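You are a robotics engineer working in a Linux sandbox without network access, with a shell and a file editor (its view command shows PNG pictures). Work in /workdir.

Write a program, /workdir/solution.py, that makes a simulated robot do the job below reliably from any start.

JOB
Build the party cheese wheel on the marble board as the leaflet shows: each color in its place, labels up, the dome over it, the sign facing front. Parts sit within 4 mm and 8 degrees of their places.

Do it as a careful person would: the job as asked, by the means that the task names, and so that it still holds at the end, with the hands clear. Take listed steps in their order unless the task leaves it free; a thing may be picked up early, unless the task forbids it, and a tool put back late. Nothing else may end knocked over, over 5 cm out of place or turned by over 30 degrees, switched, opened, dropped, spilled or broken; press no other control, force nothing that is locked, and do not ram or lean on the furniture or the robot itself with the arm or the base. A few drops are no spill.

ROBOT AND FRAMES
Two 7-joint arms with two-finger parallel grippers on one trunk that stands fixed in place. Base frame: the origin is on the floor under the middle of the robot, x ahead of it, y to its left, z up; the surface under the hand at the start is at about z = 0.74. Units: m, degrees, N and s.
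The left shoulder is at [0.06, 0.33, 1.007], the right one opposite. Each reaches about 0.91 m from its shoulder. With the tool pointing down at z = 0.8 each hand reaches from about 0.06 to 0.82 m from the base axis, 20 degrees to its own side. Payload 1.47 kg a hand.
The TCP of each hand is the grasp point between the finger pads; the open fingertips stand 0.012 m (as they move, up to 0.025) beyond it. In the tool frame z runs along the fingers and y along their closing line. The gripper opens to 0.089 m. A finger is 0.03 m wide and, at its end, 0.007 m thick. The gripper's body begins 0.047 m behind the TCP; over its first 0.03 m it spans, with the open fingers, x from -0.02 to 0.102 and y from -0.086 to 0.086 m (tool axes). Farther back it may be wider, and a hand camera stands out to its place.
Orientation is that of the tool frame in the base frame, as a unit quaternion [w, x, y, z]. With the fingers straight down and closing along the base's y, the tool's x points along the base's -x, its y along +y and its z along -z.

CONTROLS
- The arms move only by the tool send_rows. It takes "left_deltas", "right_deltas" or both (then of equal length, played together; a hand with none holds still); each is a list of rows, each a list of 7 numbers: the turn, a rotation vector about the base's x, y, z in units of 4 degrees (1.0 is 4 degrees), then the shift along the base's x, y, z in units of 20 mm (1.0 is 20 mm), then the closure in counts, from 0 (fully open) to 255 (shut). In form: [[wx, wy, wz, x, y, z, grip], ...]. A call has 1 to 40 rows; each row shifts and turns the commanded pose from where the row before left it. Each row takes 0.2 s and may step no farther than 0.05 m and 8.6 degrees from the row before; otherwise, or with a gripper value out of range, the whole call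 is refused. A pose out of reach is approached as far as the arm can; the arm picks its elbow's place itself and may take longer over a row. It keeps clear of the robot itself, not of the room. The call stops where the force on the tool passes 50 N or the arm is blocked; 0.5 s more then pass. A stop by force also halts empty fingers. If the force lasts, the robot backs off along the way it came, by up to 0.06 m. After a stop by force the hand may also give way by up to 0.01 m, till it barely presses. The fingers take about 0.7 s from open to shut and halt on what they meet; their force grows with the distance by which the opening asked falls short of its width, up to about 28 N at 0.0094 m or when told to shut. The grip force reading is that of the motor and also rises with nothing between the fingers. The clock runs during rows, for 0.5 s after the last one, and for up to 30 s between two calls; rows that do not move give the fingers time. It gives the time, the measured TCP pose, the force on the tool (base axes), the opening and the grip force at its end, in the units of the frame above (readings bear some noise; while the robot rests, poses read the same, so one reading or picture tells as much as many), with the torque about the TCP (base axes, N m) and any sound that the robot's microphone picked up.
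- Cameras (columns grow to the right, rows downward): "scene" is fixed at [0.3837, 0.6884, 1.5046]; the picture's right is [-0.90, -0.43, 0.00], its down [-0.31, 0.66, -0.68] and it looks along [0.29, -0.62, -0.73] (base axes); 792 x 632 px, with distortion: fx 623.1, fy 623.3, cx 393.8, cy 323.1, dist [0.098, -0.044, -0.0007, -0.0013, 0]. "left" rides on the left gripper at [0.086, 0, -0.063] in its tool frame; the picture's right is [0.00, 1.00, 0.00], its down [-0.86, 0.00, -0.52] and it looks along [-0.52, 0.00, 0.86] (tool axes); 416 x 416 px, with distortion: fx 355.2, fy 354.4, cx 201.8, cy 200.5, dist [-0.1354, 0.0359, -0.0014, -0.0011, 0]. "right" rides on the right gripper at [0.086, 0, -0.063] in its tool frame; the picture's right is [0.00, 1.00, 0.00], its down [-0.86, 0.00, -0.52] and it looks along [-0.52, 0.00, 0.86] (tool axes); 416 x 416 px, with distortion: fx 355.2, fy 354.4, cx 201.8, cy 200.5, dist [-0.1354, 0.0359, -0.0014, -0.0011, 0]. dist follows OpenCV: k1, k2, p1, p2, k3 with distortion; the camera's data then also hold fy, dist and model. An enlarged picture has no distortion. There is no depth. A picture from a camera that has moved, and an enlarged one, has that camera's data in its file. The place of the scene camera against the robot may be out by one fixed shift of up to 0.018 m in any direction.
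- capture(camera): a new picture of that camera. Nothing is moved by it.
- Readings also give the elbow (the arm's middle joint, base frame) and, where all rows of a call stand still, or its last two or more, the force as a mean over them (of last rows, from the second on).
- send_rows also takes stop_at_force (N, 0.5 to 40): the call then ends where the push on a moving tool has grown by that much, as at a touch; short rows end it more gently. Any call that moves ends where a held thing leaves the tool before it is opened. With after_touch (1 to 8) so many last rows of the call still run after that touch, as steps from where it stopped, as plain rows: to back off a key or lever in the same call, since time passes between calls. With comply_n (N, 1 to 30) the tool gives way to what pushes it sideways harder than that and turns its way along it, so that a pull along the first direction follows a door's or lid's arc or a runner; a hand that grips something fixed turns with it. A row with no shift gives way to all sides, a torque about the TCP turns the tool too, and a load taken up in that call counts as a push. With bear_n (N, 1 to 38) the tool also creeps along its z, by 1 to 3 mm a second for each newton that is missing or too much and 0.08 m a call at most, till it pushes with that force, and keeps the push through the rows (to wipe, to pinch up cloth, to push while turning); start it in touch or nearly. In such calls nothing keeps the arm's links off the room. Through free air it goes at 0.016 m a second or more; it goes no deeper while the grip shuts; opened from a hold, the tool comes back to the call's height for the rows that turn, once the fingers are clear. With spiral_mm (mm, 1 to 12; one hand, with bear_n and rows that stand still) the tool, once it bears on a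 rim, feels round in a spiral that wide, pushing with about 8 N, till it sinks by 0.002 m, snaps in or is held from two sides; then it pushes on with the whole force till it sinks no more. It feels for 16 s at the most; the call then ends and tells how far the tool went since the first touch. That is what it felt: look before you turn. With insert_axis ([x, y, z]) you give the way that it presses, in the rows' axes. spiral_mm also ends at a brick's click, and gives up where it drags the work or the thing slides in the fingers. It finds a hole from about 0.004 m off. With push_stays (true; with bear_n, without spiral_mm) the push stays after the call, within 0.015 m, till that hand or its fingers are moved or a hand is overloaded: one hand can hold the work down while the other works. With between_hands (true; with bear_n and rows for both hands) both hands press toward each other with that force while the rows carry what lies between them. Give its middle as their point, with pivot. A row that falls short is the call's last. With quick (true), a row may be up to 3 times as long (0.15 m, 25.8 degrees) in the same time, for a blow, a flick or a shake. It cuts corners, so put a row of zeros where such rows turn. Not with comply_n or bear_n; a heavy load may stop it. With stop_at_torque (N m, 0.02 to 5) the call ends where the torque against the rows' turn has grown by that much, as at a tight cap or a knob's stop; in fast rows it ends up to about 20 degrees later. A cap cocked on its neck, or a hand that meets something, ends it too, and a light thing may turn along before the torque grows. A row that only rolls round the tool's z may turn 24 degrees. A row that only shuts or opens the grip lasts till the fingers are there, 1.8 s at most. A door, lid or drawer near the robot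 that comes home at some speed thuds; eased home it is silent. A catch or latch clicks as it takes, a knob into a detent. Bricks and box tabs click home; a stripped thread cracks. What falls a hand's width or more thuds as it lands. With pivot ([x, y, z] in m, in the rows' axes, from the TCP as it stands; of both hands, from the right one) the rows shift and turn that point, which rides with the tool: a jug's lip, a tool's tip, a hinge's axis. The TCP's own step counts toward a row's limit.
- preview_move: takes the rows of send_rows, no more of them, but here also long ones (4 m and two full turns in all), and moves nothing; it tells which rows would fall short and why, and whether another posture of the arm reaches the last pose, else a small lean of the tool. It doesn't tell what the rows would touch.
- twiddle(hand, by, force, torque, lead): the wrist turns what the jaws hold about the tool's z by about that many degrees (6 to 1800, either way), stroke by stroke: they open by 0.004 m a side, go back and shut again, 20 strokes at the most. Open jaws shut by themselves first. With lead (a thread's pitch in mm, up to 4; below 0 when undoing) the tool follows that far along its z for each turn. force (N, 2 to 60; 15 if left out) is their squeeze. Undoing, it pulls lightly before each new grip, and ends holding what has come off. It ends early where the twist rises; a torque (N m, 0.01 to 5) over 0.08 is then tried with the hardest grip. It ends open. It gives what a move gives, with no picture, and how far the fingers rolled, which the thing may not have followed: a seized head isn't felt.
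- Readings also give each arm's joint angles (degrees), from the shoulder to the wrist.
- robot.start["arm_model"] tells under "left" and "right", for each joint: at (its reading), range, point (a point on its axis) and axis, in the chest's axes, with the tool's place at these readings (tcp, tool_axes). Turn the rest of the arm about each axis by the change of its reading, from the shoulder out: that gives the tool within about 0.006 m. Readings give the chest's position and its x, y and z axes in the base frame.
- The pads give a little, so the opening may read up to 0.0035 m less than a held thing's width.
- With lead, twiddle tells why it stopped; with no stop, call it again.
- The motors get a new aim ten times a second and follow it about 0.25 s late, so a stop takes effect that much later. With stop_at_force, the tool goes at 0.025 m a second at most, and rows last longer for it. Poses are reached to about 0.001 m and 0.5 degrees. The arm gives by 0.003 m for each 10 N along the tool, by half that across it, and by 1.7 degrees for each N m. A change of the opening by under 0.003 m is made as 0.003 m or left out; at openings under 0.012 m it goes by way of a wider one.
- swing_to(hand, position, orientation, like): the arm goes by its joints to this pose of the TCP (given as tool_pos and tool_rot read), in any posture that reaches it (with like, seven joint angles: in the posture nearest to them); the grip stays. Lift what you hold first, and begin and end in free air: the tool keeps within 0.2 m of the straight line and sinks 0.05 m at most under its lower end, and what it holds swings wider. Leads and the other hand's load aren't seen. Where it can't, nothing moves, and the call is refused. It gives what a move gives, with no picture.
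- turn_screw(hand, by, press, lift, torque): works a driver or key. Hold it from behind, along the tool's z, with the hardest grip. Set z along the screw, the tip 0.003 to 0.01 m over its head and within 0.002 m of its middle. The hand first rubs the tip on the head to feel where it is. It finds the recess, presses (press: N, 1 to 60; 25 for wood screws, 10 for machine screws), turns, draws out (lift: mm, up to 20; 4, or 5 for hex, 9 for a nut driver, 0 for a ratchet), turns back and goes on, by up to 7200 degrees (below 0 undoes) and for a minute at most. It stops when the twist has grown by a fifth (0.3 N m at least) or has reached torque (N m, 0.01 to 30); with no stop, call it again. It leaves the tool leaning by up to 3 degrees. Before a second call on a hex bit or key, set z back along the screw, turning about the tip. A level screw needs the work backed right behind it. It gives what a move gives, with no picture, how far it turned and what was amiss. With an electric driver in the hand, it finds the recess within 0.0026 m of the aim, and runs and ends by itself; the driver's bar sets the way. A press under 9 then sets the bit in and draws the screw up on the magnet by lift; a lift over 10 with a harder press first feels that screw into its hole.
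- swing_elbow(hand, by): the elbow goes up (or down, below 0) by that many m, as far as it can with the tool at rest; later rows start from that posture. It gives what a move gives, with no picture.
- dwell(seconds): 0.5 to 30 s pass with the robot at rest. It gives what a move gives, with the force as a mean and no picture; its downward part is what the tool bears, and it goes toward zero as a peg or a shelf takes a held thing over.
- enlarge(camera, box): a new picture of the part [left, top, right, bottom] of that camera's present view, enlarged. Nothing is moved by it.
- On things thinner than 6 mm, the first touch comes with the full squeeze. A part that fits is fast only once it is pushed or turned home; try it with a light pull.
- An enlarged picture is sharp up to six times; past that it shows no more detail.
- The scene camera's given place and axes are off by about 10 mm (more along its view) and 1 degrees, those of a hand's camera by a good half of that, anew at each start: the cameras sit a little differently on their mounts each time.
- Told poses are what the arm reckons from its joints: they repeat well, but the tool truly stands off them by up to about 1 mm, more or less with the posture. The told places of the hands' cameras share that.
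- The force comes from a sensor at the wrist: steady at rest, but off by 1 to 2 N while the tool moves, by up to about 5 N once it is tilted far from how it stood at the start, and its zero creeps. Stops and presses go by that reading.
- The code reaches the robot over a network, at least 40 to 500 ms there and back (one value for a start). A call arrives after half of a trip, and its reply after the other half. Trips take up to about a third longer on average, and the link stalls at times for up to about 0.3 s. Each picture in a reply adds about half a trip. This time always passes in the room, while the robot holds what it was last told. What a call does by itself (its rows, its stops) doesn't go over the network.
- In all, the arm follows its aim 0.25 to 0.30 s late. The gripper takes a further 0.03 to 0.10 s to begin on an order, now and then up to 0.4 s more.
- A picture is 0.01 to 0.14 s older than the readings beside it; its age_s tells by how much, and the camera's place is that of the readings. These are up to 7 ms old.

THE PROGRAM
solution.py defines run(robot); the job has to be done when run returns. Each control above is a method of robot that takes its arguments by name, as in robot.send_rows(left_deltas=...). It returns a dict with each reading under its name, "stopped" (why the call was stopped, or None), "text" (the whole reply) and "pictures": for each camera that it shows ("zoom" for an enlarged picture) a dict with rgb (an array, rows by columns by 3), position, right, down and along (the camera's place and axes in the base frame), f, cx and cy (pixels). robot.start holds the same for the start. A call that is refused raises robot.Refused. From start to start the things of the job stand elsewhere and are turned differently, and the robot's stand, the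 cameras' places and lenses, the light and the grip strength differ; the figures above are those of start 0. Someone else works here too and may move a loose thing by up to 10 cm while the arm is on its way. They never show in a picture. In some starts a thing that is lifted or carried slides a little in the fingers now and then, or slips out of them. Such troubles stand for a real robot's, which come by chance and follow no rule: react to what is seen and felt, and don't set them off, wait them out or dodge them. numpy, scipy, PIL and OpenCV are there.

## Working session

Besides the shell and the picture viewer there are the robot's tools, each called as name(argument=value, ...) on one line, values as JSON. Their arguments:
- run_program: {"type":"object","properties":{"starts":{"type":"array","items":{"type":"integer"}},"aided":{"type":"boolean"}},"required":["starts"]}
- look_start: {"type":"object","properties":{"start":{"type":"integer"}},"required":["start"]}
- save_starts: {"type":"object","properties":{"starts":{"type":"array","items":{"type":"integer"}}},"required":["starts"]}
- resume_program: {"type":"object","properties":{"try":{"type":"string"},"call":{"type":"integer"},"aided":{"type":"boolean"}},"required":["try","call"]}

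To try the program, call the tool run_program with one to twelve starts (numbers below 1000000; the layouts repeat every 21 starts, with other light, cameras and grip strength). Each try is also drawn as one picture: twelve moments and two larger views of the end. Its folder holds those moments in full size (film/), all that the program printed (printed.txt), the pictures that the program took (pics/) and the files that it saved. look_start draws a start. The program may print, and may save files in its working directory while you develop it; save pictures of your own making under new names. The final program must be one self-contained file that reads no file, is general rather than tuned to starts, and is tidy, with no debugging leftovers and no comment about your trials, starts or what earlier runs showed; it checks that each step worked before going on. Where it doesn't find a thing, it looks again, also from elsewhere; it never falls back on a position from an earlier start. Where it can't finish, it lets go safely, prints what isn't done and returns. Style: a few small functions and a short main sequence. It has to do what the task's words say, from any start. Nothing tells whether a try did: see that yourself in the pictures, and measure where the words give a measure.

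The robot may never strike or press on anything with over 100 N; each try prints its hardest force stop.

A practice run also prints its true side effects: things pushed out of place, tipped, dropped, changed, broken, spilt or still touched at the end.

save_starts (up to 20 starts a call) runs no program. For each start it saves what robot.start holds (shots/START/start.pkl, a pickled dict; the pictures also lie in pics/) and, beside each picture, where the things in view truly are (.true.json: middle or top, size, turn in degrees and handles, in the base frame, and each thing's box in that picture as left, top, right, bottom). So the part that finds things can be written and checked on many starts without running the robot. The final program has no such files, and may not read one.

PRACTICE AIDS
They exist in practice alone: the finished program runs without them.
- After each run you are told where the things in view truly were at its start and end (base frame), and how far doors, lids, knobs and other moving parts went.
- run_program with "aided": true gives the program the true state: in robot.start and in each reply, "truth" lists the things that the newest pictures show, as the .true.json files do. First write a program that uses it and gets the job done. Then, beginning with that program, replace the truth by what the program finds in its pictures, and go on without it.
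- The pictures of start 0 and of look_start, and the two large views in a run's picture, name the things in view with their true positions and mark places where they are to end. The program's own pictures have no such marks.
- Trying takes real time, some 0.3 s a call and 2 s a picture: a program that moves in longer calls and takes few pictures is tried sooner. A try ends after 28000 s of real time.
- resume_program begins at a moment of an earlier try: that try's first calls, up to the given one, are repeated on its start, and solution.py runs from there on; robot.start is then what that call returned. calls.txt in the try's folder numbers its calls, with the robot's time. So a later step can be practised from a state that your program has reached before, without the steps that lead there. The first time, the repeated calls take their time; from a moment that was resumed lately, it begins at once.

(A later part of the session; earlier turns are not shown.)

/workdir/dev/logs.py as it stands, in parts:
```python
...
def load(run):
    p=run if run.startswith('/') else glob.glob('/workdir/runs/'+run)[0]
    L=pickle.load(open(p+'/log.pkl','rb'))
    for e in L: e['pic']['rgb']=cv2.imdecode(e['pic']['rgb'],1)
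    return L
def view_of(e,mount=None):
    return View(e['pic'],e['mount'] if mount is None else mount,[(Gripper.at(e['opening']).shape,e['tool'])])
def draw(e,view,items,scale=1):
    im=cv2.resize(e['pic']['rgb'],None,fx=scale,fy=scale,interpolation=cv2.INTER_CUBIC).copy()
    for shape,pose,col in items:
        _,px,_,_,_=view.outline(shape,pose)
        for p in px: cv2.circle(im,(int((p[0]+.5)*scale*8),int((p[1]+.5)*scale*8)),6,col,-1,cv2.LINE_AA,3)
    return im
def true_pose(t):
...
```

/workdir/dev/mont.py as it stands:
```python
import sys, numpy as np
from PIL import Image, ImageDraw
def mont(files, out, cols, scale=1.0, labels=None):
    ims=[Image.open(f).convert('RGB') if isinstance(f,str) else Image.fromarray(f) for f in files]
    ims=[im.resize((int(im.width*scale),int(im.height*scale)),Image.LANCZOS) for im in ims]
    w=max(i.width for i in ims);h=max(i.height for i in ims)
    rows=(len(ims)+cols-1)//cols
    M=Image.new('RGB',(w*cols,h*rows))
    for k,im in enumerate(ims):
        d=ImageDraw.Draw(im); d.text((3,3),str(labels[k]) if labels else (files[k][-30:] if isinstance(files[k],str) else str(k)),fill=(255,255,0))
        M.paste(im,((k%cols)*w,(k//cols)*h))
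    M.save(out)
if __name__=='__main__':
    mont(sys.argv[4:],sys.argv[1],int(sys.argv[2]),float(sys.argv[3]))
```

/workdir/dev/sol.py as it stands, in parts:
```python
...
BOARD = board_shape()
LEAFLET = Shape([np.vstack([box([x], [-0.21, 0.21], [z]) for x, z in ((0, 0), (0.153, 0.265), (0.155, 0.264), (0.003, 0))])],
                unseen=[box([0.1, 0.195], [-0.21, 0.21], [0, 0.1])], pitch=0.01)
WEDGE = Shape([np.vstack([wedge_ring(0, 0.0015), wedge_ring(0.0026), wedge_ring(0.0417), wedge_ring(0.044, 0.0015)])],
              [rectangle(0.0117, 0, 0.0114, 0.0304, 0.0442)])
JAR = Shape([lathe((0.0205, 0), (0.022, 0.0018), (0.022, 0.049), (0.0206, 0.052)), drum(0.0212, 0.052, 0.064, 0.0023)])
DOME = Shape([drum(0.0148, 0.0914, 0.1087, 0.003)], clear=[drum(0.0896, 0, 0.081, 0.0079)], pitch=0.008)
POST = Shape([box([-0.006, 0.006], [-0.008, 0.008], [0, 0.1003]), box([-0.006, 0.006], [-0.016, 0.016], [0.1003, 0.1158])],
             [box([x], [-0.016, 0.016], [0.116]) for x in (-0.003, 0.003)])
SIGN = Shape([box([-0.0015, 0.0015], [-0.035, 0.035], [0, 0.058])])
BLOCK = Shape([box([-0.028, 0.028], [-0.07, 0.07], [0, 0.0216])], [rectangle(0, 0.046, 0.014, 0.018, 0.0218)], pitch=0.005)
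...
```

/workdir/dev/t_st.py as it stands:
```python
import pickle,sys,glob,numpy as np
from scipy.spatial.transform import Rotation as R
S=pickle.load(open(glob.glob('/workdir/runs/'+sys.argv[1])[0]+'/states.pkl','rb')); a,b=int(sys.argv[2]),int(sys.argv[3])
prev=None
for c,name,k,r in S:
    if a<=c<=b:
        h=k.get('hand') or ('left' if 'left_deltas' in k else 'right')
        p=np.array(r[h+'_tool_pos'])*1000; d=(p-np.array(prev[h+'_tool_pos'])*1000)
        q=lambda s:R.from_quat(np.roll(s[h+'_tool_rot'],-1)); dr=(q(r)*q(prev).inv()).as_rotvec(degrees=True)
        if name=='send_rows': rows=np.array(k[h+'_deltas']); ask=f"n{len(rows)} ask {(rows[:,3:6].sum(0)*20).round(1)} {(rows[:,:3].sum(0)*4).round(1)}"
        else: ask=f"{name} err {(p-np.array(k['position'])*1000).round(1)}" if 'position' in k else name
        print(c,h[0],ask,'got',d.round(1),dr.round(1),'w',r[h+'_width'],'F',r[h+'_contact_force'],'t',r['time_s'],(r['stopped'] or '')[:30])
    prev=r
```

run_program(starts=[1,2,3,4,5,6], aided=true)

```text
start 1: the program ran to its end; ended at 1264 s after 662 calls; force stops 0; side effects: none; picture: runs/015_start1/film.png
truly, at the start (base frame, m): edam cheese piece middle [0.38, -0.15, 0.762], turned -114.0 degrees; brie cheese piece middle [0.75, 0.17, 0.762], turned -76.0 degrees; sage cheese piece middle [0.579, -0.21, 0.762], turned 9.0 degrees; cheddar cheese piece middle [0.395, 0.142, 0.762], turned -127.0 degrees; pepper cheese piece middle [0.551, 0.217, 0.762], turned 63.0 degrees; swiss cheese piece middle [0.577, -0.309, 0.762], turned 48.0 degrees; wine cheese piece middle [0.483, -0.017, 0.762], turned 146.0 degrees; smoked cheese piece middle [0.64, 0.281, 0.762], turned 124.0 degrees; fig jam jar middle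 [0.744, -0.4, 0.772], turned -19.0 degrees; cheese dome middle [0.819, 0.358, 0.794], turned 13.0 degrees; sign post middle [0.747, -0.309, 0.798], turned -71.0 degrees; wheel price sign middle [0.837, -0.332, 0.779], turned -114.0 degrees; marble board middle [0.668, 0.005, 0.763], turned -90.0 degrees
truly, at the end (base frame, m): brie cheese piece middle [0.612, -0.034, 0.782], turned -45.0 degrees; cheddar cheese piece middle [0.689, -0.033, 0.782], turned 45.0 degrees; pepper cheese piece middle [0.705, 0.005, 0.782], turned 91.0 degrees; swiss cheese piece middle [0.689, 0.044, 0.782], turned 135.0 degrees; wine cheese piece middle [0.65, 0.059, 0.782], turned -180.0 degrees; smoked cheese piece middle [0.612, 0.044, 0.782], turned -135.0 degrees; fig jam jar middle [0.651, 0.006, 0.792], turned -89.0 degrees; cheese dome middle [0.819, 0.358, 0.794], turned 13.0 degrees; sign post middle [0.747, -0.309, 0.798], turned -71.0 degrees; wheel price sign middle [0.837, -0.332, 0.779], turned -114.0 degrees
cheddar: it does not go in | Stopped: the dome was not found. | Not in place: dome, post, sign

start 2: the program ran to its end; ended at 886 s after 542 calls; force stops 0; side effects: none; picture: runs/015_start2/film.png
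truly, at the start (base frame, m): edam cheese piece middle [0.533, -0.288, 0.762], turned 150.0 degrees; brie cheese piece middle [0.495, 0.113, 0.762], turned -30.0 degrees; sage cheese piece middle [0.675, -0.22, 0.762], turned 63.0 degrees; cheddar cheese piece middle [0.401, -0.118, 0.762], turned -163.0 degrees; pepper cheese piece middle [0.374, 0.092, 0.762], turned 100.0 degrees; swiss cheese piece middle [0.413, -0.336, 0.762], turned 16.0 degrees; wine cheese piece middle [0.375, -0.21, 0.762], turned -89.0 degrees; smoked cheese piece middle [0.748, 0.129, 0.762], turned -122.0 degrees; fig jam jar middle [0.783, -0.203, 0.772], turned 110.0 degrees; cheese dome middle [0.745, 0.367, 0.794], turned -89.0 degrees; sign post middle [0.595, -0.364, 0.798], turned -74.0 degrees; wheel price sign middle [0.694, -0.429, 0.779], turned -76.0 degrees; marble board middle [0.618, -0.045, 0.763], turned -90.0 degrees
truly, at the end (base frame, m): edam cheese piece middle [0.546, -0.044, 0.782], turned -90.0 degrees; brie cheese piece middle [0.562, -0.083, 0.782], turned -45.0 degrees; sage cheese piece middle [0.601, -0.099, 0.782], turned -1.0 degrees; cheddar cheese piece middle [0.639, -0.083, 0.782], turned 45.0 degrees; pepper cheese piece middle [0.654, -0.045, 0.782], turned 90.0 degrees; wine cheese piece middle [0.6, 0.009, 0.782], turned 179.0 degrees; smoked cheese piece middle [0.563, -0.007, 0.782], turned -135.0 degrees; fig jam jar middle [0.6, -0.045, 0.792], turned -86.0 degrees; cheese dome middle [0.601, -0.045, 0.814], turned -90.0 degrees; sign post middle [0.722, -0.045, 0.822], turned -90.0 degrees; wheel price sign middle [0.72, -0.045, 0.897], turned -90.0 degrees; sign block middle [0.688, -0.406, 0.751], turned -77.0 degrees
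sign: it is no longer where it was | sign: it is no longer where it was | sign: it is no longer where it was | sign: it is no longer where it was | sign: it is no longer where it was | sign: it is no longer where it was | Stopped: the sign could not be placed. | Not in place: cheddar, sign

start 3: the program ran to its end; ended at 865 s after 529 calls; force stops 0; side effects: none; picture: runs/015_start3/film.png
truly, at the start (base frame, m): edam cheese piece middle [0.539, -0.366, 0.762], turned -154.0 degrees; brie cheese piece middle [0.418, 0.195, 0.762], turned -113.0 degrees; sage cheese piece middle [0.747, -0.166, 0.762], turned -56.0 degrees; cheddar cheese piece middle [0.529, 0.411, 0.762], turned -50.0 degrees; pepper cheese piece middle [0.423, -0.11, 0.762], turned 61.0 degrees; swiss cheese piece middle [0.548, -0.159, 0.762], turned -166.0 degrees; wine cheese piece middle [0.647, -0.304, 0.762], turned -52.0 degrees; smoked cheese piece middle [0.525, 0.304, 0.762], turned 160.0 degrees; fig jam jar middle [0.801, -0.427, 0.772], turned -147.0 degrees; cheese dome middle [0.7, 0.337, 0.794], turned -91.0 degrees; sign post middle [0.646, -0.467, 0.798], turned 35.0 degrees; wheel price sign middle [0.731, -0.334, 0.779], turned -90.0 degrees; marble board middle [0.618, 0.005, 0.763], turned -90.0 degrees; sign block middle [0.73, -0.31, 0.751], turned -90.0 degrees
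truly, at the end (base frame, m): edam cheese piece middle [0.546, 0.006, 0.782], turned -90.0 degrees; brie cheese piece middle [0.562, -0.033, 0.782], turned -45.0 degrees; sage cheese piece middle [0.6, -0.048, 0.782], turned 0.0 degrees; cheddar cheese piece middle [0.639, -0.033, 0.782], turned 45.0 degrees; pepper cheese piece middle [0.654, 0.005, 0.782], turned 90.0 degrees; swiss cheese piece middle [0.639, 0.043, 0.782], turned 135.0 degrees; wine cheese piece middle [0.6, 0.059, 0.782], turned -180.0 degrees; smoked cheese piece middle [0.561, 0.043, 0.782], turned -135.0 degrees; fig jam jar middle [0.601, 0.006, 0.792], turned -90.0 degrees; cheese dome middle [0.6, 0.005, 0.814], turned -90.0 degrees; sign post middle [0.722, 0.005, 0.822], turned 91.0 degrees; wheel price sign middle [0.72, 0.006, 0.897], turned -89.0 degrees
cheddar: the arm was stopped on its way | sage: the hand was stopped as it rose | The party wheel is built.

start 4: the program ran to its end; ended at 578 s after 388 calls; force stops 0; side effects: none; picture: runs/015_start4/film.png
truly, at the start (base frame, m): edam cheese piece middle [0.448, -0.101, 0.762], turned -135.0 degrees; brie cheese piece middle [0.533, 0.31, 0.762], turned 116.0 degrees; sage cheese piece middle [0.602, -0.412, 0.762], turned -175.0 degrees; cheddar cheese piece middle [0.434, 0.048, 0.762], turned -114.0 degrees; pepper cheese piece middle [0.552, 0.182, 0.762], turned -34.0 degrees; swiss cheese piece middle [0.639, -0.249, 0.762], turned 74.0 degrees; wine cheese piece middle [0.456, -0.274, 0.762], turned -143.0 degrees; smoked cheese piece middle [0.732, 0.178, 0.762], turned -165.0 degrees; fig jam jar middle [0.634, -0.149, 0.772], turned 28.0 degrees; cheese dome middle [0.731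, 0.384, 0.794], turned -61.0 degrees; sign post middle [0.822, -0.406, 0.798], turned 62.0 degrees; wheel price sign middle [0.782, -0.286, 0.779], turned -97.0 degrees; marble board middle [0.668, 0.005, 0.763], turned -90.0 degrees
truly, at the end (base frame, m): edam cheese piece middle [0.448, -0.101, 0.762], turned -135.0 degrees; brie cheese piece middle [0.533, 0.31, 0.762], turned 116.0 degrees; cheddar cheese piece middle [0.689, -0.033, 0.782], turned 45.0 degrees; pepper cheese piece middle [0.704, 0.006, 0.782], turned 90.0 degrees; swiss cheese piece middle [0.688, 0.043, 0.782], turned 135.0 degrees; wine cheese piece middle [0.456, -0.274, 0.762], turned -143.0 degrees; smoked cheese piece middle [0.732, 0.178, 0.762], turned -165.0 degrees; fig jam jar middle [0.634, -0.149, 0.772], turned 28.0 degrees; cheese dome middle [0.731, 0.384, 0.794], turned -61.0 degrees; wheel price sign middle [0.782, -0.286, 0.779], turned -97.0 degrees
brie: it looks different from near by | Stopped: the brie was not found. | Not in place: brie, edam, smoked, wine, jar, dome, post, sign

start 5: the program ran to its end; ended at 700 s after 498 calls; force stops 0; side effects: none; picture: runs/015_start5/film.png
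truly, at the start (base frame, m): edam cheese piece middle [0.535, -0.57, 0.762], turned 41.0 degrees; brie cheese piece middle [0.401, 0.012, 0.762], turned 124.0 degrees; sage cheese piece middle [0.645, -0.46, 0.762], turned 169.0 degrees; cheddar cheese piece middle [0.392, -0.108, 0.762], turned -157.0 degrees; pepper cheese piece middle [0.51, 0.047, 0.762], turned -51.0 degrees; swiss cheese piece middle [0.523, -0.471, 0.762], turned 113.0 degrees; wine cheese piece middle [0.605, -0.371, 0.762], turned -119.0 degrees; smoked cheese piece middle [0.607, 0.047, 0.762], turned 82.0 degrees; fig jam jar middle [0.335, -0.205, 0.772], turned 111.0 degrees; cheese dome middle [0.884, 0.159, 0.794], turned 3.0 degrees; sign post middle [0.749, -0.317, 0.798], turned -131.0 degrees; wheel price sign middle [0.731, -0.484, 0.779], turned -90.0 degrees; marble board middle [0.618, -0.145, 0.763], turned -90.0 degrees; sign block middle [0.73, -0.46, 0.751], turned -90.0 degrees
truly, at the end (base frame, m): brie cheese piece middle [0.562, -0.183, 0.782], turned -45.0 degrees; cheddar cheese piece middle [0.638, -0.184, 0.782], turned 45.0 degrees; pepper cheese piece middle [0.654, -0.145, 0.782], turned 90.0 degrees; smoked cheese piece middle [0.562, -0.106, 0.782], turned -135.0 degrees; fig jam jar middle [0.601, -0.145, 0.792], turned 27.0 degrees; cheese dome middle [0.884, 0.159, 0.794], turned 3.0 degrees; sign post middle [0.749, -0.317, 0.798], turned -131.0 degrees; wheel price sign middle [0.731, -0.484, 0.779], turned -90.0 degrees; sign block middle [0.73, -0.46, 0.751], turned -90.0 degrees
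smoked: it is no longer where it was | Stopped: the dome was not found. | Not in place: dome, post, sign

start 6: the program ran to its end; ended at 765 s after 535 calls; force stops 0; side effects: none; picture: runs/015_start6/film.png
truly, at the start (base frame, m): edam cheese piece middle [0.431, -0.213, 0.762], turned 5.0 degrees; brie cheese piece middle [0.597, 0.08, 0.762], turned -45.0 degrees; sage cheese piece middle [0.621, -0.277, 0.762], turned 115.0 degrees; cheddar cheese piece middle [0.611, 0.236, 0.762], turned -76.0 degrees; pepper cheese piece middle [0.438, 0.065, 0.762], turned 162.0 degrees; swiss cheese piece middle [0.496, -0.487, 0.762], turned 112.0 degrees; wine cheese piece middle [0.348, -0.321, 0.762], turned 155.0 degrees; smoked cheese piece middle [0.513, 0.308, 0.762], turned 30.0 degrees; fig jam jar middle [0.764, -0.496, 0.772], turned 40.0 degrees; cheese dome middle [0.778, 0.201, 0.794], turned -22.0 degrees; sign post middle [0.727, -0.249, 0.798], turned -84.0 degrees; wheel price sign middle [0.674, -0.485, 0.779], turned -73.0 degrees; marble board middle [0.618, -0.095, 0.763], turned -90.0 degrees
truly, at the end (base frame, m): brie cheese piece middle [0.562, -0.133, 0.782], turned -45.0 degrees; cheddar cheese piece middle [0.638, -0.134, 0.782], turned 45.0 degrees; pepper cheese piece middle [0.654, -0.095, 0.782], turned 90.0 degrees; swiss cheese piece middle [0.639, -0.056, 0.782], turned 135.0 degrees; smoked cheese piece middle [0.562, -0.057, 0.782], turned -135.0 degrees; cheese dome middle [0.601, -0.096, 0.814], turned -20.0 degrees; sign post middle [0.722, -0.095, 0.822], turned -90.0 degrees; wheel price sign middle [0.721, -0.094, 0.897], turned -90.0 degrees; sign block middle [0.665, -0.463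, 0.751], turned -73.0 degrees
edam: it is no longer where it was | smoked: the hand was stopped as it rose | The party wheel is built.
```

```bash
cd /workdir; for s in 1 2 3 4 5 6; do echo == $s; cut -c1-190 runs/015_start$s/notes.txt | grep -E "truth|PRINT|STOPPED|SOUND|REFUSED|mount|calls|jar label|ink|leaflet" | uniq | head -40; done
```

```text
== 1
[c23 p5] mount right 5 [-0.0005, 0.0034, 0.0114, 0.0208, 0.4017, 0.1899, 0.6499, 0.0058, 0.0208] 0.0885 0.2717
[c44 p10] mount left 5 [-0.0029, 0.0017, -0.0038, 0.394, -0.2222, -0.1797, 0.6519, 0.0065, 0.1125] 0.1254 0.3725
[c49 p11] leaflet 0.9574 <866.3 26.0 739.7 yaw -2.0 tilt 0.1>
[c105 p52] ink -0.2509 0.2375
[c317 p102] PRINT cheddar: it does not go in
[c497 p127]    truth wine che [0.651, 0.059, 0.787] -180 -> [0.65, 0.059, 0.782] -180 tilt 0
[c511 p131] jar label <744.2 -398.0 740.5 yaw -110.0 tilt 0.0>
[c660 p206] PRINT Stopped: the dome was not found.
[c662 p206] PRINT Not in place: dome, post, sign
[c662 p206] calls 662 pictures 207 cpu 353
== 2
[c24 p5] mount right 5 [0.0035, -0.0014, -0.0029, 0.3154, 0.1558, 0.0245, 0.5999, -0.0463, -0.0263] 0.1444 0.4744
[c45 p10] mount left 5 [0.0035, 0.0022, 0.0073, 0.0103, -0.1475, -0.4176, 0.5991, -0.0476, -0.2989] 0.1974 0.8012
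[c50 p11] leaflet 0.9104 <823.5 -81.0 740.2 yaw -0.4 tilt 0.1>
[c265 p55]    truth smoked c [0.748, 0.129, 0.762] -122 -> [0.694, 0.131, 0.762] -121 tilt 0
[c268 p56] PRINT smoked: it is no longer where it was
[c327 p65]    truth wine che [0.6, 0.009, 0.786] 180 -> [0.6, 0.009, 0.782] 179 tilt 0
[c340 p69] jar label <782.8 -204.4 740.5 yaw 16.0 tilt 0.0>
[c443 p92] ink 0.2062 0
[c463 p94]    truth wheel pr [0.723, -0.045, 0.897] -90 -> [0.72, -0.045, 0.897] -90 tilt 4
[c465 p95] PRINT sign: it is no longer where it was
[c481 p101] PRINT sign: it is no longer where it was
[c494 p105] PRINT sign: it is no longer where it was
[c502 p108] PRINT sign: it is no longer where it was
[c511 p112] PRINT sign: it is no longer where it was
[c519 p115] PRINT sign: it is no longer where it was
[c527 p118] PRINT sign: it is no longer where it was
[c540 p122] PRINT sign: it is no longer where it was
[c540 p122] PRINT Stopped: the sign could not be placed.
[c542 p122] PRINT Not in place: cheddar, sign
[c542 p122] calls 542 pictures 123 cpu 70
== 3
[c23 p5] mount right 5 [-0.001, 0.0071, -0.0068, -0.0393, -0.1508, -0.0433, 0.5996, 0.0044, 0.0232] 0.09734 0.3136
[c44 p10] mount left 5 [0.0012, 0.0018, -0.005, -0.3955, 0.5393, 0.1898, 0.5993, 0.0048, -0.0192] 0.08051 0.2197
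[c50 p11] leaflet 0.9199 <809.1 -16.0 740.3 yaw -0.7 tilt 0.1>
[c167 p41] STOPPED swing_to stopped (left hand): the held thing left the tool; the commanded pose is now the measured one
[c167 p41] PRINT cheddar: the arm was stopped on its way
[c215 p49] STOPPED send_rows stopped in row 5 (right hand): the held thing left the tool; the commanded pose is now the measured one
[c215 p49] PRINT sage: the hand was stopped as it rose
[c333 p66]    truth smoked c [0.563, 0.044, 0.784] -135 -> [0.561, 0.043, 0.782] -135 tilt 0
[c364 p70]    truth wine che [0.601, 0.059, 0.786] -180 -> [0.6, 0.059, 0.782] -180 tilt 0
[c377 p74] jar label <799.7 -427.2 740.3 yaw 124.0 tilt 0.0>
[c505 p99]    truth wheel pr [0.723, 0.006, 0.897] -89 -> [0.72, 0.006, 0.897] -89 tilt 4
[c529 p113] PRINT The party wheel is built.
[c529 p113] calls 529 pictures 114 cpu 49
== 4
[c23 p5] mount right 5 [0.0035, 0.0026, -0.0015, -0.0043, 0.1108, 0.1375, 0.6492, 0.0046, -0.0706] 0.09802 0.3188
[c44 p10] mount left 5 [-0.0023, 0.0008, 0.0008, -0.1905, 0.2492, 0.468, 0.6488, 0.0054, -0.0354] 0.07193 0.2524
[c49 p11] leaflet 0.9335 <862.5 -30.4 740.0 yaw 4.3 tilt 0.1>
[c324 p78] PRINT brie: it looks different from near by
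[c386 p92] PRINT Stopped: the brie was not found.
[c388 p92] PRINT Not in place: brie, edam, smoked, wine, jar, dome, post, sign
[c388 p92] calls 388 pictures 93 cpu 56
== 5
[c24 p5] mount right 5 [-0.0021, 0.0026, 0.0023, 0.2319, 0.3372, 0.2663, 0.6006, -0.1454, -0.1781] 0.07497 0.2514
[c46 p10] mount left 5 [0.0008, -0.0027, -0.0029, -0.4296, -0.9929, 0.4242, 0.5992, -0.1454, -0.2017] 0.1052 0.2639
[c50 p11] leaflet 0.9158 <781.8 -211.9 739.8 yaw -2.3 tilt 0.1>
[c309 p67]    truth smoked c [0.607, 0.047, 0.762] 82 -> [0.583, 0.054, 0.762] 82 tilt 0
[c310 p67]    truth smoked c [0.583, 0.054, 0.762] 82 -> [0.552, 0.063, 0.762] 83 tilt 0
[c311 p68] PRINT smoked: it is no longer where it was
[c372 p77]    truth wine che [0.6, -0.09, 0.788] -180 -> [0.6, -0.092, 0.782] -180 tilt 0
[c386 p81] jar label <334.8 -205.5 740.3 yaw -96.0 tilt 0.0>
[c495 p113] PRINT Stopped: the dome was not found.
[c498 p113] PRINT Not in place: dome, post, sign
[c498 p113] calls 498 pictures 114 cpu 91
== 6
[c24 p5] mount right 5 [0.0045, 0.0024, -0.0023, 0.607, 0.0152, 0.3847, 0.6009, -0.0958, -0.2201] 0.1355 0.4079
[c45 p10] mount left 5 [0.0067, 0.0009, 0.0103, -0.3731, 0.4916, 0.5557, 0.601, -0.095, -0.0784] 0.1335 0.3336
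[c50 p11] leaflet 0.6986 <807.7 -146.6 739.5 yaw -3.9 tilt 0.2>
[c198 p44]    truth cheddar  [0.638, -0.134, 0.784] 45 -> [0.638, -0.134, 0.782] 45 tilt 0
[c257 p53]    truth edam che [0.431, -0.213, 0.762] 5 -> [0.451, -0.255, 0.762] 9 tilt 0
[c258 p53]    truth edam che [0.451, -0.255, 0.762] 9 -> [0.459, -0.27, 0.762] 10 tilt 0
[c259 p54] PRINT edam: it is no longer where it was
[c304 p62] STOPPED send_rows stopped in row 5 (left hand): the held thing left the tool; the commanded pose is now the measured one
[c304 p62] PRINT smoked: the hand was stopped as it rose
[c320 p66]    truth smoked c [0.513, 0.308, 0.762] 30 -> [0.513, 0.306, 0.762] 29 tilt 0
[c362 p71]    truth wine che [0.601, -0.042, 0.787] -180 -> [0.6, -0.041, 0.782] -180 tilt 0
[c378 p75] jar label <763.9 -497.2 740.5 yaw -52.0 tilt 0.0>
[c494 p99] ink 0.3755 0
[c515 p101]    truth wheel pr [0.723, -0.093, 0.897] -90 -> [0.721, -0.094, 0.897] -90 tilt 3
[c535 p115] PRINT The party wheel is built.
[c535 p115] calls 535 pictures 116 cpu 47
```

```bash
cd /workdir && cut -c1-170 runs/015_start1/notes.txt | grep -v jarband | sed -n '12,150p'
```

```text
[c44 p10] mount left 5 [-0.0029, 0.0017, -0.0038, 0.394, -0.2222, -0.1797, 0.6519, 0.0065, 0.1125] 0.1254 0.3725
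[c49 p11] leaflet 0.9574 <866.3 26.0 739.7 yaw -2.0 tilt 0.1>
[c53 p13] identified [0.7512, 0.1753, 0.77] 0.05526 0.8271 WEDGE <751.9 172.0 740.1 yaw -166.2 tilt 0.0>
[c53 p13] label 105 [255.6045, 591.3235]
[c54 p14] identified [0.6496, 0.2879, 0.77] 0.05315 0.8051 WEDGE <641.7 282.9 740.0 yaw 34.1 tilt 0.0>
[c54 p14] label 105 [424.9351, 637.7656]
[c55 p15] identified [0.551, 0.2191, 0.77] 0.04943 0.7553 WEDGE <553.0 218.7 739.9 yaw -27.3 tilt 0.0>
[c55 p15] label 105 [409.4944, 641.3997]
[c56 p16] identified [0.8437, 0.3739, 0.77] 0.04478 0.2978 JAR <838.2 357.1 740.0 yaw -44.1 tilt 0.0>
[c57 p17] identified [0.8187, 0.3913, 0.77] 0.04219 0.2465 WEDGE <828.8 366.5 740.0 yaw 147.7 tilt 0.0>
[c58 p18] identified [0.7599, 0.3279, 0.77] 0.03952 0.3511 POST <747.2 332.9 740.0 yaw 14.4 tilt 0.0>
[c59 p19] identified [0.8416, 0.3571, 0.77] 0.03861 0.2982 JAR <838.9 357.3 740.0 yaw -7.9 tilt 0.1>
[c60 p20] identified [0.7839, 0.2965, 0.77] 0.03696 0.3444 POST <754.0 315.1 740.0 yaw -151.2 tilt 0.0>
[c61 p21] identified [0.7558, 0.3856, 0.77] 0.03698 0.2944 WEDGE <756.2 380.6 740.0 yaw 56.9 tilt 0.0>
[c62 p22] identified [0.7694, 0.3102, 0.77] 0.03489 0.3552 POST <747.3 333.1 740.0 yaw 14.2 tilt 0.0>
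[c63 p23] identified [0.8605, 0.3757, 0.77] 0.03345 0.2824 JAR <838.3 357.2 740.0 yaw -3.9 tilt 0.0>
[c64 p24] identified [0.7487, 0.3636, 0.77] 0.03183 0.2734 POST <751.1 398.5 740.0 yaw 167.9 tilt 0.1>
[c65 p25] identified [0.8109, 0.346, 0.77] 0.02981 0.2788 JAR <833.0 355.7 740.0 yaw 1.9 tilt 0.0>
[c66 p26] identified [0.8592, 0.3241, 0.77] 0.02932 0.2666 JAR <831.1 354.5 740.0 yaw -14.6 tilt 0.0>
[c67 p27] identified [0.808, 0.4064, 0.77] 0.02882 0.2085 WEDGE <790.7 425.9 740.0 yaw -120.7 tilt 0.0>
[c68 p28] identified [0.7802, 0.34, 0.77] 0.02877 0.3248 POST <757.4 300.8 740.0 yaw 42.6 tilt 0.1>
[c69 p29] identified [0.8088, 0.3768, 0.77] 0.02826 0.27 WEDGE <832.7 352.9 740.0 yaw -120.4 tilt 0.0>
[c70 p30] identified [0.8233, 0.3142, 0.77] 0.02672 0.2166 WEDGE <806.5 289.2 740.0 yaw 132.3 tilt 0.0>
[c71 p31] identified [0.7479, 0.3456, 0.77] 0.02567 0.4331 POST <747.1 385.6 740.0 yaw 166.2 tilt 0.0>
[c72 p32] identified [0.7566, 0.4037, 0.77] 0.02516 0.3059 POST <746.2 369.6 740.0 yaw 15.8 tilt 0.1>
[c73 p33] identified [0.7765, 0.4274, 0.77] 0.02366 0.3132 POST <747.2 384.7 740.0 yaw 169.3 tilt 0.0>
[c74 p34] identified [0.8793, 0.3479, 0.77] 0.02213 0.2101 POST <836.8 370.0 740.0 yaw -175.7 tilt 0.0>
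[c75 p35] identified [0.856, 0.3485, 0.77] 0.02007 0.2803 JAR <837.3 365.8 740.0 yaw 20.4 tilt 0.1>
[c76 p36] identified [0.8423, 0.3288, 0.77] 0.02006 0.2774 JAR <834.5 355.9 740.0 yaw -3.3 tilt 0.0>
[c77 p37] identified [0.7989, 0.3123, 0.77] 0.0195 0.3247 POST <755.5 302.3 740.0 yaw -140.4 tilt 0.0>
[c78 p38] identified [0.7809, 0.3593, 0.77] 0.01951 0.5487 POST <750.2 363.0 740.0 yaw 21.9 tilt 0.1>
[c79 p39] identified [0.8453, 0.4127, 0.77] 0.01647 0.1858 POST <835.5 371.0 740.0 yaw -161.7 tilt 0.0>
[c80 p40] identified [0.8242, 0.3322, 0.77] 0.01644 0.2771 JAR <840.6 357.9 740.0 yaw 16.7 tilt 0.1>
[c81 p41] identified [0.8758, 0.3297, 0.77] 0.01389 0.2102 WEDGE <849.3 355.3 740.0 yaw -42.2 tilt 0.0>
[c82 p42] identified [0.7728, 0.3758, 0.77] 0.01386 0.2945 POST <749.8 399.7 740.0 yaw 167.8 tilt 0.1>
[c83 p43] identified [0.7838, 0.3967, 0.77] 0.01079 0.3769 POST <748.8 387.6 740.0 yaw -9.1 tilt 0.0>
[c84 p44] identified [0.8586, 0.3988, 0.77] 0.01031 0.223 POST <830.3 369.3 740.0 yaw 18.1 tilt 0.0>
[c89 p46] identified [0.3979, 0.1437, 0.77] 0.05566 0.8244 WEDGE <397.2 143.8 740.0 yaw 143.3 tilt 0.1>
[c89 p46] label 105 [409.7029, 595.5881]
[c93 p48] identified [0.3811, -0.1471, 0.77] 0.05536 0.8617 WEDGE <381.7 -149.0 740.0 yaw 155.8 tilt 0.0>
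[c93 p48] label 105 [335.1184, 644.6852]
[c94 p49] identified [0.4899, -0.0123, 0.77] 0.04667 0.934 WEDGE <484.6 -15.6 739.9 yaw 56.0 tilt 0.0>
[c94 p49] label 105 [244.527, 609.8707]
[c105 p52] identified [0.8278, -0.3413, 0.77] 0.05903 0.9498 BLOCK <845.8 -308.7 739.9 yaw -24.1 tilt 0.0>
[c105 p52] sign in block 0.9019
[c105 p52] ink -0.2509 0.2375
[c106 p53] identified [0.5786, -0.2142, 0.77] 0.05235 0.8326 WEDGE <578.7 -208.8 740.0 yaw -80.7 tilt 0.1>
[c106 p53] label 105 [345.8322, 677.0388]
[c107 p54] identified [0.5816, -0.313, 0.77] 0.05147 0.8963 WEDGE <576.8 -307.9 740.0 yaw -41.4 tilt 0.0>
[c107 p54] label 105 [366.7064, 662.6909]
[c108 p55] identified [0.7447, -0.404, 0.77] 0.05015 0.7657 JAR <743.9 -398.8 740.1 yaw 13.0 tilt 0.1>
[c109 p56] identified [0.9368, -0.1779, 0.77] 0.03763 0.1351 POST <885.6 -179.2 740.0 yaw 94.5 tilt 0.0>
[c110 p57] identified [0.75, -0.3069, 0.77] 0.01635 0.1742 WEDGE <766.2 -311.3 740.0 yaw 85.8 tilt 0.1>
[c118 p60] identified [0.7819, -0.278, 0.77] 0.03165 0.9011 POST <746.8 -307.2 739.9 yaw -161.1 tilt 0.1>
[c135 p65] identified [0.8635, 0.4011, 0.77] 0.02213 0.2642 POST <848.1 434.6 740.0 yaw -99.6 tilt 0.0>
[c136 p66] identified [0.819, 0.4164, 0.77] 0.01852 0.3704 POST <836.4 438.8 740.0 yaw 76.0 tilt 0.0>
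[c137 p67] identified [0.8362, 0.4139, 0.77] 0.01389 0.2949 POST <846.9 434.5 740.0 yaw 82.7 tilt 0.1>
[c141 p69] identified [0.7813, 0.311, 0.77] 0.09849 0.3378 BLOCK <774.8 339.7 740.0 yaw 1.6 tilt 0.0>
[c142 p70] identified [0.7653, 0.3468, 0.77] 0.0879 0.2832 BLOCK <775.4 340.4 740.0 yaw 1.0 tilt 0.0>
[c143 p71] identified [0.7916, 0.3921, 0.77] 0.08591 0.2536 WEDGE <787.8 407.1 740.0 yaw 111.6 tilt 0.0>
[c144 p72] identified [0.8652, 0.3008, 0.77] 0.06898 0.2186 WEDGE <844.4 282.0 740.0 yaw -73.1 tilt 0.0>
[c145 p73] identified [0.8721, 0.3801, 0.77] 0.06767 0.3267 POST <895.7 392.4 740.0 yaw 37.3 tilt 0.0>
[c146 p74] identified [0.8572, 0.4033, 0.77] 0.0538 0.4116 POST <888.7 402.2 740.0 yaw -139.8 tilt 0.2>
[c147 p75] identified [0.8238, 0.4074, 0.77] 0.05172 0.1766 WEDGE <820.8 413.9 740.0 yaw 87.8 tilt 0.0>
[c148 p76] identified [0.8175, 0.3256, 0.77] 0.05161 0.2697 WEDGE <807.2 336.9 740.0 yaw 162.5 tilt 0.0>
[c149 p77] identified [0.8561, 0.3549, 0.77] 0.05064 0.262 JAR <882.8 384.6 740.0 yaw -12.7 tilt 0.0>
[c150 p78] identified [0.8642, 0.3331, 0.77] 0.04403 0.1787 BLOCK <832.7 369.2 740.0 yaw -89.7 tilt 0.0>
[c151 p79] identified [0.9009, 0.366, 0.77] 0.02767 0.388 POST <888.1 403.2 740.0 yaw 40.1 tilt 0.1>
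[c152 p80] identified [0.8392, 0.3141, 0.77] 0.0271 0.2486 JAR <812.6 334.7 740.0 yaw -1.9 tilt 0.0>
[c153 p81] identified [0.8263, 0.3675, 0.77] 0.02559 0.372 BLOCK <792.0 327.2 740.0 yaw 1.7 tilt 0.0>
[c154 p82] identified [0.8396, 0.3388, 0.77] 0.02354 0.2212 JAR <812.6 330.0 740.0 yaw -7.5 tilt 0.0>
[c155 p83] identified [0.8481, 0.4303, 0.77] 0.0159 0.4019 POST <885.2 408.9 740.0 yaw 43.2 tilt 0.0>
[c156 p84] identified [0.8146, 0.3536, 0.77] 0.01074 0.3069 WEDGE <784.6 367.6 740.0 yaw 68.7 tilt 0.0>
[c156 p84] plan swiss right 1 5.531 14 0.053 <583.9 -304.3 785.8 yaw 116.1 lean 30/0> <690.0 44.8 760.0 yaw 45.1 tilt 0.0>
[c163 p85] locate swiss 0.9194 <576.6 -308.1 740.1 yaw -41.6 tilt 0.0>
[c166 p86] locate swiss 0.961 <576.7 -308.1 740.1 yaw -41.7 tilt 0.0>
[c170 p86] gripped swiss 0.0527 0.053
[c177 p87] in hand swiss 0.8892 [0.8543, -0.5679, 6.0094] [0.3456, 5.5101, -0.0168]
[c177 p87] base board 0.9487 <649.7 5.5 740.2 yaw 0.1 tilt 0.0>
[c185 p87] lowered swiss -0.07308 0 [-1.2, -0.2, 3.2]
[c188 p88] locate swiss 0.9076 <688.1 43.8 759.7 yaw 44.9 tilt 0.7>
[c188 p88] plan pepper right 1 5.401 116 0.052 <547.4 207.9 783.6 yaw -117.3 lean 30/0> <703.7 5.5 760.0 yaw 0.1 tilt 0.0>
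[c194 p89] locate pepper 0.9517 <551.1 217.5 739.8 yaw -27.4 tilt 0.0>
[c197 p90] locate pepper 0.9407 <551.1 217.3 739.7 yaw -27.4 tilt 0.1>
[c201 p90] gripped pepper 0.0517 0.052
[c207 p91] in hand pepper 0.8517 [-0.1912, 0.663, -0.2176] [0.1274, 0.344, -0.4735]
[c207 p91] base board 0.9479 <650.0 5.6 739.9 yaw 0.0 tilt 0.0>
[c213 p91] lowered pepper -0.6457 0 [-0.1, 0.6, 0.5]
[c216 p92] locate pepper 0.8621 <703.6 6.1 759.5 yaw -0.0 tilt 1.2>
[c216 p92] plan cheddar left 1 6.514 72 0.052 <404.4 153.7 783.7 yaw 53.3 lean 30/-0> <688.2 -32.6 760.0 yaw -45.0 tilt 0.0>
[c225 p93] locate cheddar 0.9286 <396.8 144.1 739.8 yaw 143.5 tilt 0.0>
[c228 p94] locate cheddar 0.9491 <397.0 143.8 739.6 yaw 143.4 tilt 0.0>
[c232 p94] gripped cheddar 0.0517 0.052
[c240 p95] in hand cheddar 0.7338 [-3.8137, -0.8377, 1.6888] [0.5456, 0.7131, 0.4808]
[c240 p95] base board 0.9383 <651.7 6.1 739.7 yaw 0.1 tilt 0.0>
[c244 p95] lowered cheddar 8.907 0.007 [-1.4, -0.5, 2.8]
[c249 p96] in hand cheddar 0.8812 [0.1271, 0.8897, 1.4886] [-0.4575, 3.1071, -0.2373]
[c249 p96] base board 0.9108 <651.8 6.1 739.8 yaw 0.1 tilt 0.0>
[c253 p96] lowered cheddar 9.833 0.007 [0.1, -0.2, 2.9]
[c258 p97] in hand cheddar 0.73 [-1.85, -0.5048, -0.9977] [-0.1894, -1.2315, -0.3526]
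[c258 p97] base board 0.9072 <651.6 6.1 739.9 yaw 0.1 tilt 0.0>
[c262 p97] lowered cheddar 9.838 0.007 [0.1, -0.1, 0.2]
[c267 p98] in hand cheddar 0.8673 [-0.5576, 0.6009, 1.7695] [0.1941, 3.0815, 0.2752]
[c267 p98] base board 0.9275 <651.6 5.9 739.8 yaw 0.1 tilt 0.0>
[c271 p98] lowered cheddar 9.097 0.007 [0.0, 0.0, 2.7]
[c276 p99] in hand cheddar 0.8761 [-0.1648, -0.3955, 0.2121] [0.0928, -0.1119, 0.1175]
[c276 p99] base board 0.9335 <651.6 6.2 739.8 yaw 0.1 tilt 0.0>
[c284 p99] lowered cheddar 9.635 0.007 [-1.2, 0.5, 3.4]
[c289 p100] in hand cheddar 0.8859 [0.378, 0.2519, 0.0115] [-0.0609, 0.0197, 0.0415]
[c289 p100] base board 0.9344 <651.6 6.1 739.7 yaw 0.1 tilt 0.0>
[c295 p100] lowered cheddar 8.788 0.007 [-0.5, 0.4, 1.9]
[c300 p101] in hand cheddar 0.8775 [-0.0516, -0.3086, -0.3438] [0.0057, 0.0229, -0.0697]
[c300 p101] base board 0.9131 <651.6 6.2 739.9 yaw 0.1 tilt 0.0>
[c306 p101] lowered cheddar 10.39 0.007 [-0.4, 0.1, 2.8]
[c311 p102] in hand cheddar 0.8789 [-0.4576, 0.5254, -0.1099] [-0.0347, -0.0615, 0.0927]
[c311 p102] base board 0.9323 <651.7 6.0 739.9 yaw 0.1 tilt 0.0>
[c316 p102] lowered cheddar 8.99 0.007 [-0.5, 0.2, 2.7]
[c317 p102] PRINT cheddar: it does not go in
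[c332 p104] identified [0.4057, 0.0778, 0.77] 0.04877 0.9299 WEDGE <400.2 80.9 740.0 yaw -29.8 tilt 0.0>
[c332 p104] label 105 [420.4431, 603.7845]
[c332 p104] plan cheddar right 1 4.471 40 0.052 <393.7 69.6 785.3 yaw -119.8 lean 15/0> <689.9 -32.1 760.0 yaw -44.9 tilt 0.0>
[c341 p105] locate cheddar 0.9389 <398.7 80.0 740.2 yaw -29.8 tilt 0.0>
[c344 p106] locate cheddar 0.9608 <398.7 80.1 740.0 yaw -29.9 tilt 0.1>
[c346 p106] gripped cheddar 0.0517 0.052
[c352 p107] in hand cheddar 0.8913 [-4.7194, -0.4955, 3.2715] [0.2828, 4.5008, 0.1279]
[c352 p107] base board 0.9465 <649.5 5.5 740.0 yaw -0.0 tilt 0.0>
[c356 p107] lowered cheddar -0.1519 0 [-0.5, 0.5, 0.1]
[c359 p108] locate cheddar 0.9256 <687.9 -33.1 759.5 yaw -45.0 tilt 0.7>
[c359 p108] plan sage right 1 4.396 52 0.052 <565.9 -210.9 785.3 yaw -170.7 lean 15/-0> <649.5 -48.5 760.0 yaw -90.0 tilt 0.0>
[c365 p109] locate sage 0.9014 <578.4 -209.7 739.9 yaw -80.6 tilt 0.1>
[c368 p110] locate sage 0.9302 <578.3 -209.4 740.0 yaw -80.8 tilt 0.1>
[c370 p110] gripped sage 0.0517 0.052
[c375 p111] in hand sage 0.8946 [-0.1756, -0.544, 0.4469] [0.0582, -0.1012, 0.0342]
[c375 p111] base board 0.9676 <649.6 5.6 740.1 yaw -0.0 tilt 0.0>
[c381 p111] lowered sage 1.641 0 [0.2, 0.5, 1.2]
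[c384 p112] locate sage 0.8963 <648.8 -48.7 759.6 yaw -89.9 tilt 0.4>
[c384 p112] plan brie left 1 5.008 76 0.052 <748.8 184.7 785.4 yaw 103.8 lean 15/0> <611.4 -32.5 760.0 yaw -135.0 tilt 0.0>
[c394 p113] locate brie 0.8851 <751.6 172.3 740.1 yaw -165.9 tilt 0.0>
[c397 p114] locate brie 0.8935 <751.5 172.3 740.0 yaw -166.0 tilt 0.1>
```

```bash
cd /workdir/dev && cat > t_show.py <<'E'
from logs import *
import sys
L=load(sys.argv[1]); ims=[]; idx=eval(sys.argv[2]); S=int(sys.argv[3]) if len(sys.argv)>3 else 500; mode=sys.argv[4] if len(sys.argv)>4 else 'n'
SH=dict(WEDGE=WEDGE,JAR=JAR,DOME=DOME,POST=POST,SIGN=SIGN,BLOCK=BLOCK,BOARD=BOARD,LEAFLET=LEAFLET)
for i in idx:
    e=L[i]; v=view_of(e); it=[]
    if 'n' in mode and i+1<len(L): it+=[(SH[s],p,(255,0,0)) for n,s,p in L[i+1]['things'] if n!=e['load']]
    if 'g' in mode and e['load']: it+=[(SH[[s for n,s,p in e['things'] if n==e['load']][0]],e['tool']@inv(L[i+1]['grip'] if L[i+1]['grip'] is not None else e['grip']),(255,255,0))]
    if 't' in mode: it+=[(*true_pose(t),(0,255,0)) for t in e['truth'] or [] if true_pose(t)]
    im=cv2.resize(draw(e,v,it),(S,S),interpolation=cv2.INTER_AREA); cv2.putText(im,f"{i} {e['hand'][0]} {e['caller'][:22]}",(4,14),0,.5,(255,255,0)); ims.append(im)
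C=min(len(ims),2000//S); ims+=[0*ims[0]]*(-len(ims)%C)
cv2.imwrite('m1.png',np.vstack([np.hstack(ims[k:k+C]) for k in range(0,len(ims),C)])[:,:,::-1])
E
python3 t_show.py 015_start1 "[94,95,96,97,101,12,16,68]" 500 g; python3 t_st.py 015_start1 232 254
```

```text
232 l n1 ask [0. 0. 0.] [0. 0. 0.] got [0.3 1.  0.1] [ 0.  -0.  -0.1] w 0.0517 F [-0.1, -0.3, 0.1] t 376.4 
233 l n5 ask [ 0.  0. 30.] [0. 0. 0.] got [ 0.3 -0.3 30.4] [0. 0. 0.] w 0.0517 F [0.1, -0.2, -0.9] t 378.2 
234 l swing_to err [-0.3  0.6  0.5] got [ 10.7  -7.2 105.5] [0.1 0.1 6.8] w 0.0517 F [0.0, -0.3, -0.5] t 379.7 
235 l swing_to err [ 0.  -0.4  0.3] got [110.6 -79.   -0.2] [-0.3 -0.5 68.5] w 0.0517 F [0.1, -0.2, -0.3] t 382.2 
236 l swing_to err [-0.7  0.2 -0.4] got [109.5 -77.5  -0.7] [-0.3 -0.  68.7] w 0.0517 F [0.1, 0.2, -0.8] t 385.7 
237 l swing_to err [ 0.3 -0.1 -0.6] got [ 43.6 -30.2 -36.2] [-0.   0.  27.2] w 0.0517 F [0.2, 0.1, -0.7] t 387.6 
238 l swing_to err [ 0.   0.3 -0.2] got [  1.2  -0.9 -23.7] [0. 0. 0.] w 0.0517 F [0.2, 0.2, -1.0] t 388.9 
239 l n2 ask [0. 0. 0.] [0. 0. 0.] got [ 0.  -0.2  0.3] [0. 0. 0.] w 0.0517 F [0.1, 0.1, -0.8] t 390.2 
241 l n3 ask [4.1 2.4 0.1] [-1.  -0.   0.4] got [ 3.9  2.3 -0.1] [-1.1 -0.1  0.5] w 0.0517 F [0.1, 0.0, -0.8] t 392.2 
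242 l n10 ask [  0.    0.  -35.5] [0. 0. 0.] got [ -0.1   0.  -35.4] [0. 0. 0.] w 0.0517 F [-0.2, 0.0, -0.7] t 395.1 
243 l n3 ask [ 0.3  0.1 -0.1] [ 0.1  0.1 -0.1] got [0.1 0.  0.2] [0. 0. 0.] w 0.0517 F [0.0, 0.0, -0.7] t 396.5 
244 l n4 ask [ 0.   0.  -9.3] [0. 0. 0.] got [ 0.  -0.7 -7.4] [ 0.  -0.1 -0. ] w 0.0517 F [-1.4, -0.5, 2.8] t 398.2 
245 l n4 ask [ 0.  0. 15.] [0. 0. 0.] got [ 0.3  0.5 13. ] [-0.   0.1  0. ] w 0.0517 F [0.0, -0.1, -1.1] t 399.8 
246 l swing_to err [ 0.  -0.1 -0.8] got [ 0.  -0.1 29.2] [0. 0. 0.] w 0.0517 F [0.2, 0.1, -0.7] t 401.8 
247 l swing_to err [-0.2  0.  -0.3] got [-0.3  0.4  8.6] [0. 0. 0.] w 0.0517 F [0.3, 0.2, -0.8] t 403.7 
248 l n2 ask [0. 0. 0.] [0. 0. 0.] got [ 0.1 -0.1  0.4] [0. 0. 0.] w 0.0517 F [0.4, 0.1, -0.8] t 404.9 
250 l n3 ask [1.1 1.7 0.5] [-1.8  2.6 -0.1] got [1.4 1.5 1. ] [-1.7  2.6 -0.1] w 0.0517 F [0.3, 0.1, -0.5] t 407.0 
251 l n11 ask [  0.    0.  -43.4] [0. 0. 0.] got [ -0.4   0.3 -43.3] [ 0.  -0.1 -0. ] w 0.0517 F [0.3, 0.0, -0.9] t 410.1 
252 l n3 ask [ 0.1 -0.1 -0.1] [-0.1  0.1 -0. ] got [ 0.   0.  -0.4] [0. 0. 0.] w 0.0517 F [0.2, 0.1, -0.8] t 411.5 
253 l n4 ask [ 0.   0.  -8.7] [0. 0. 0.] got [ 0.5  0.1 -5.9] [ 0.2 -0.1 -0. ] w 0.0517 F [0.1, -0.2, 2.9] t 413.2 
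254 l n4 ask [ 0.  0. 15.] [0. 0. 0.] got [-0.1  0.  11.4] [-0.2  0.2  0.1] w 0.0517 F [0.3, 0.1, -0.9] t 414.8 
```

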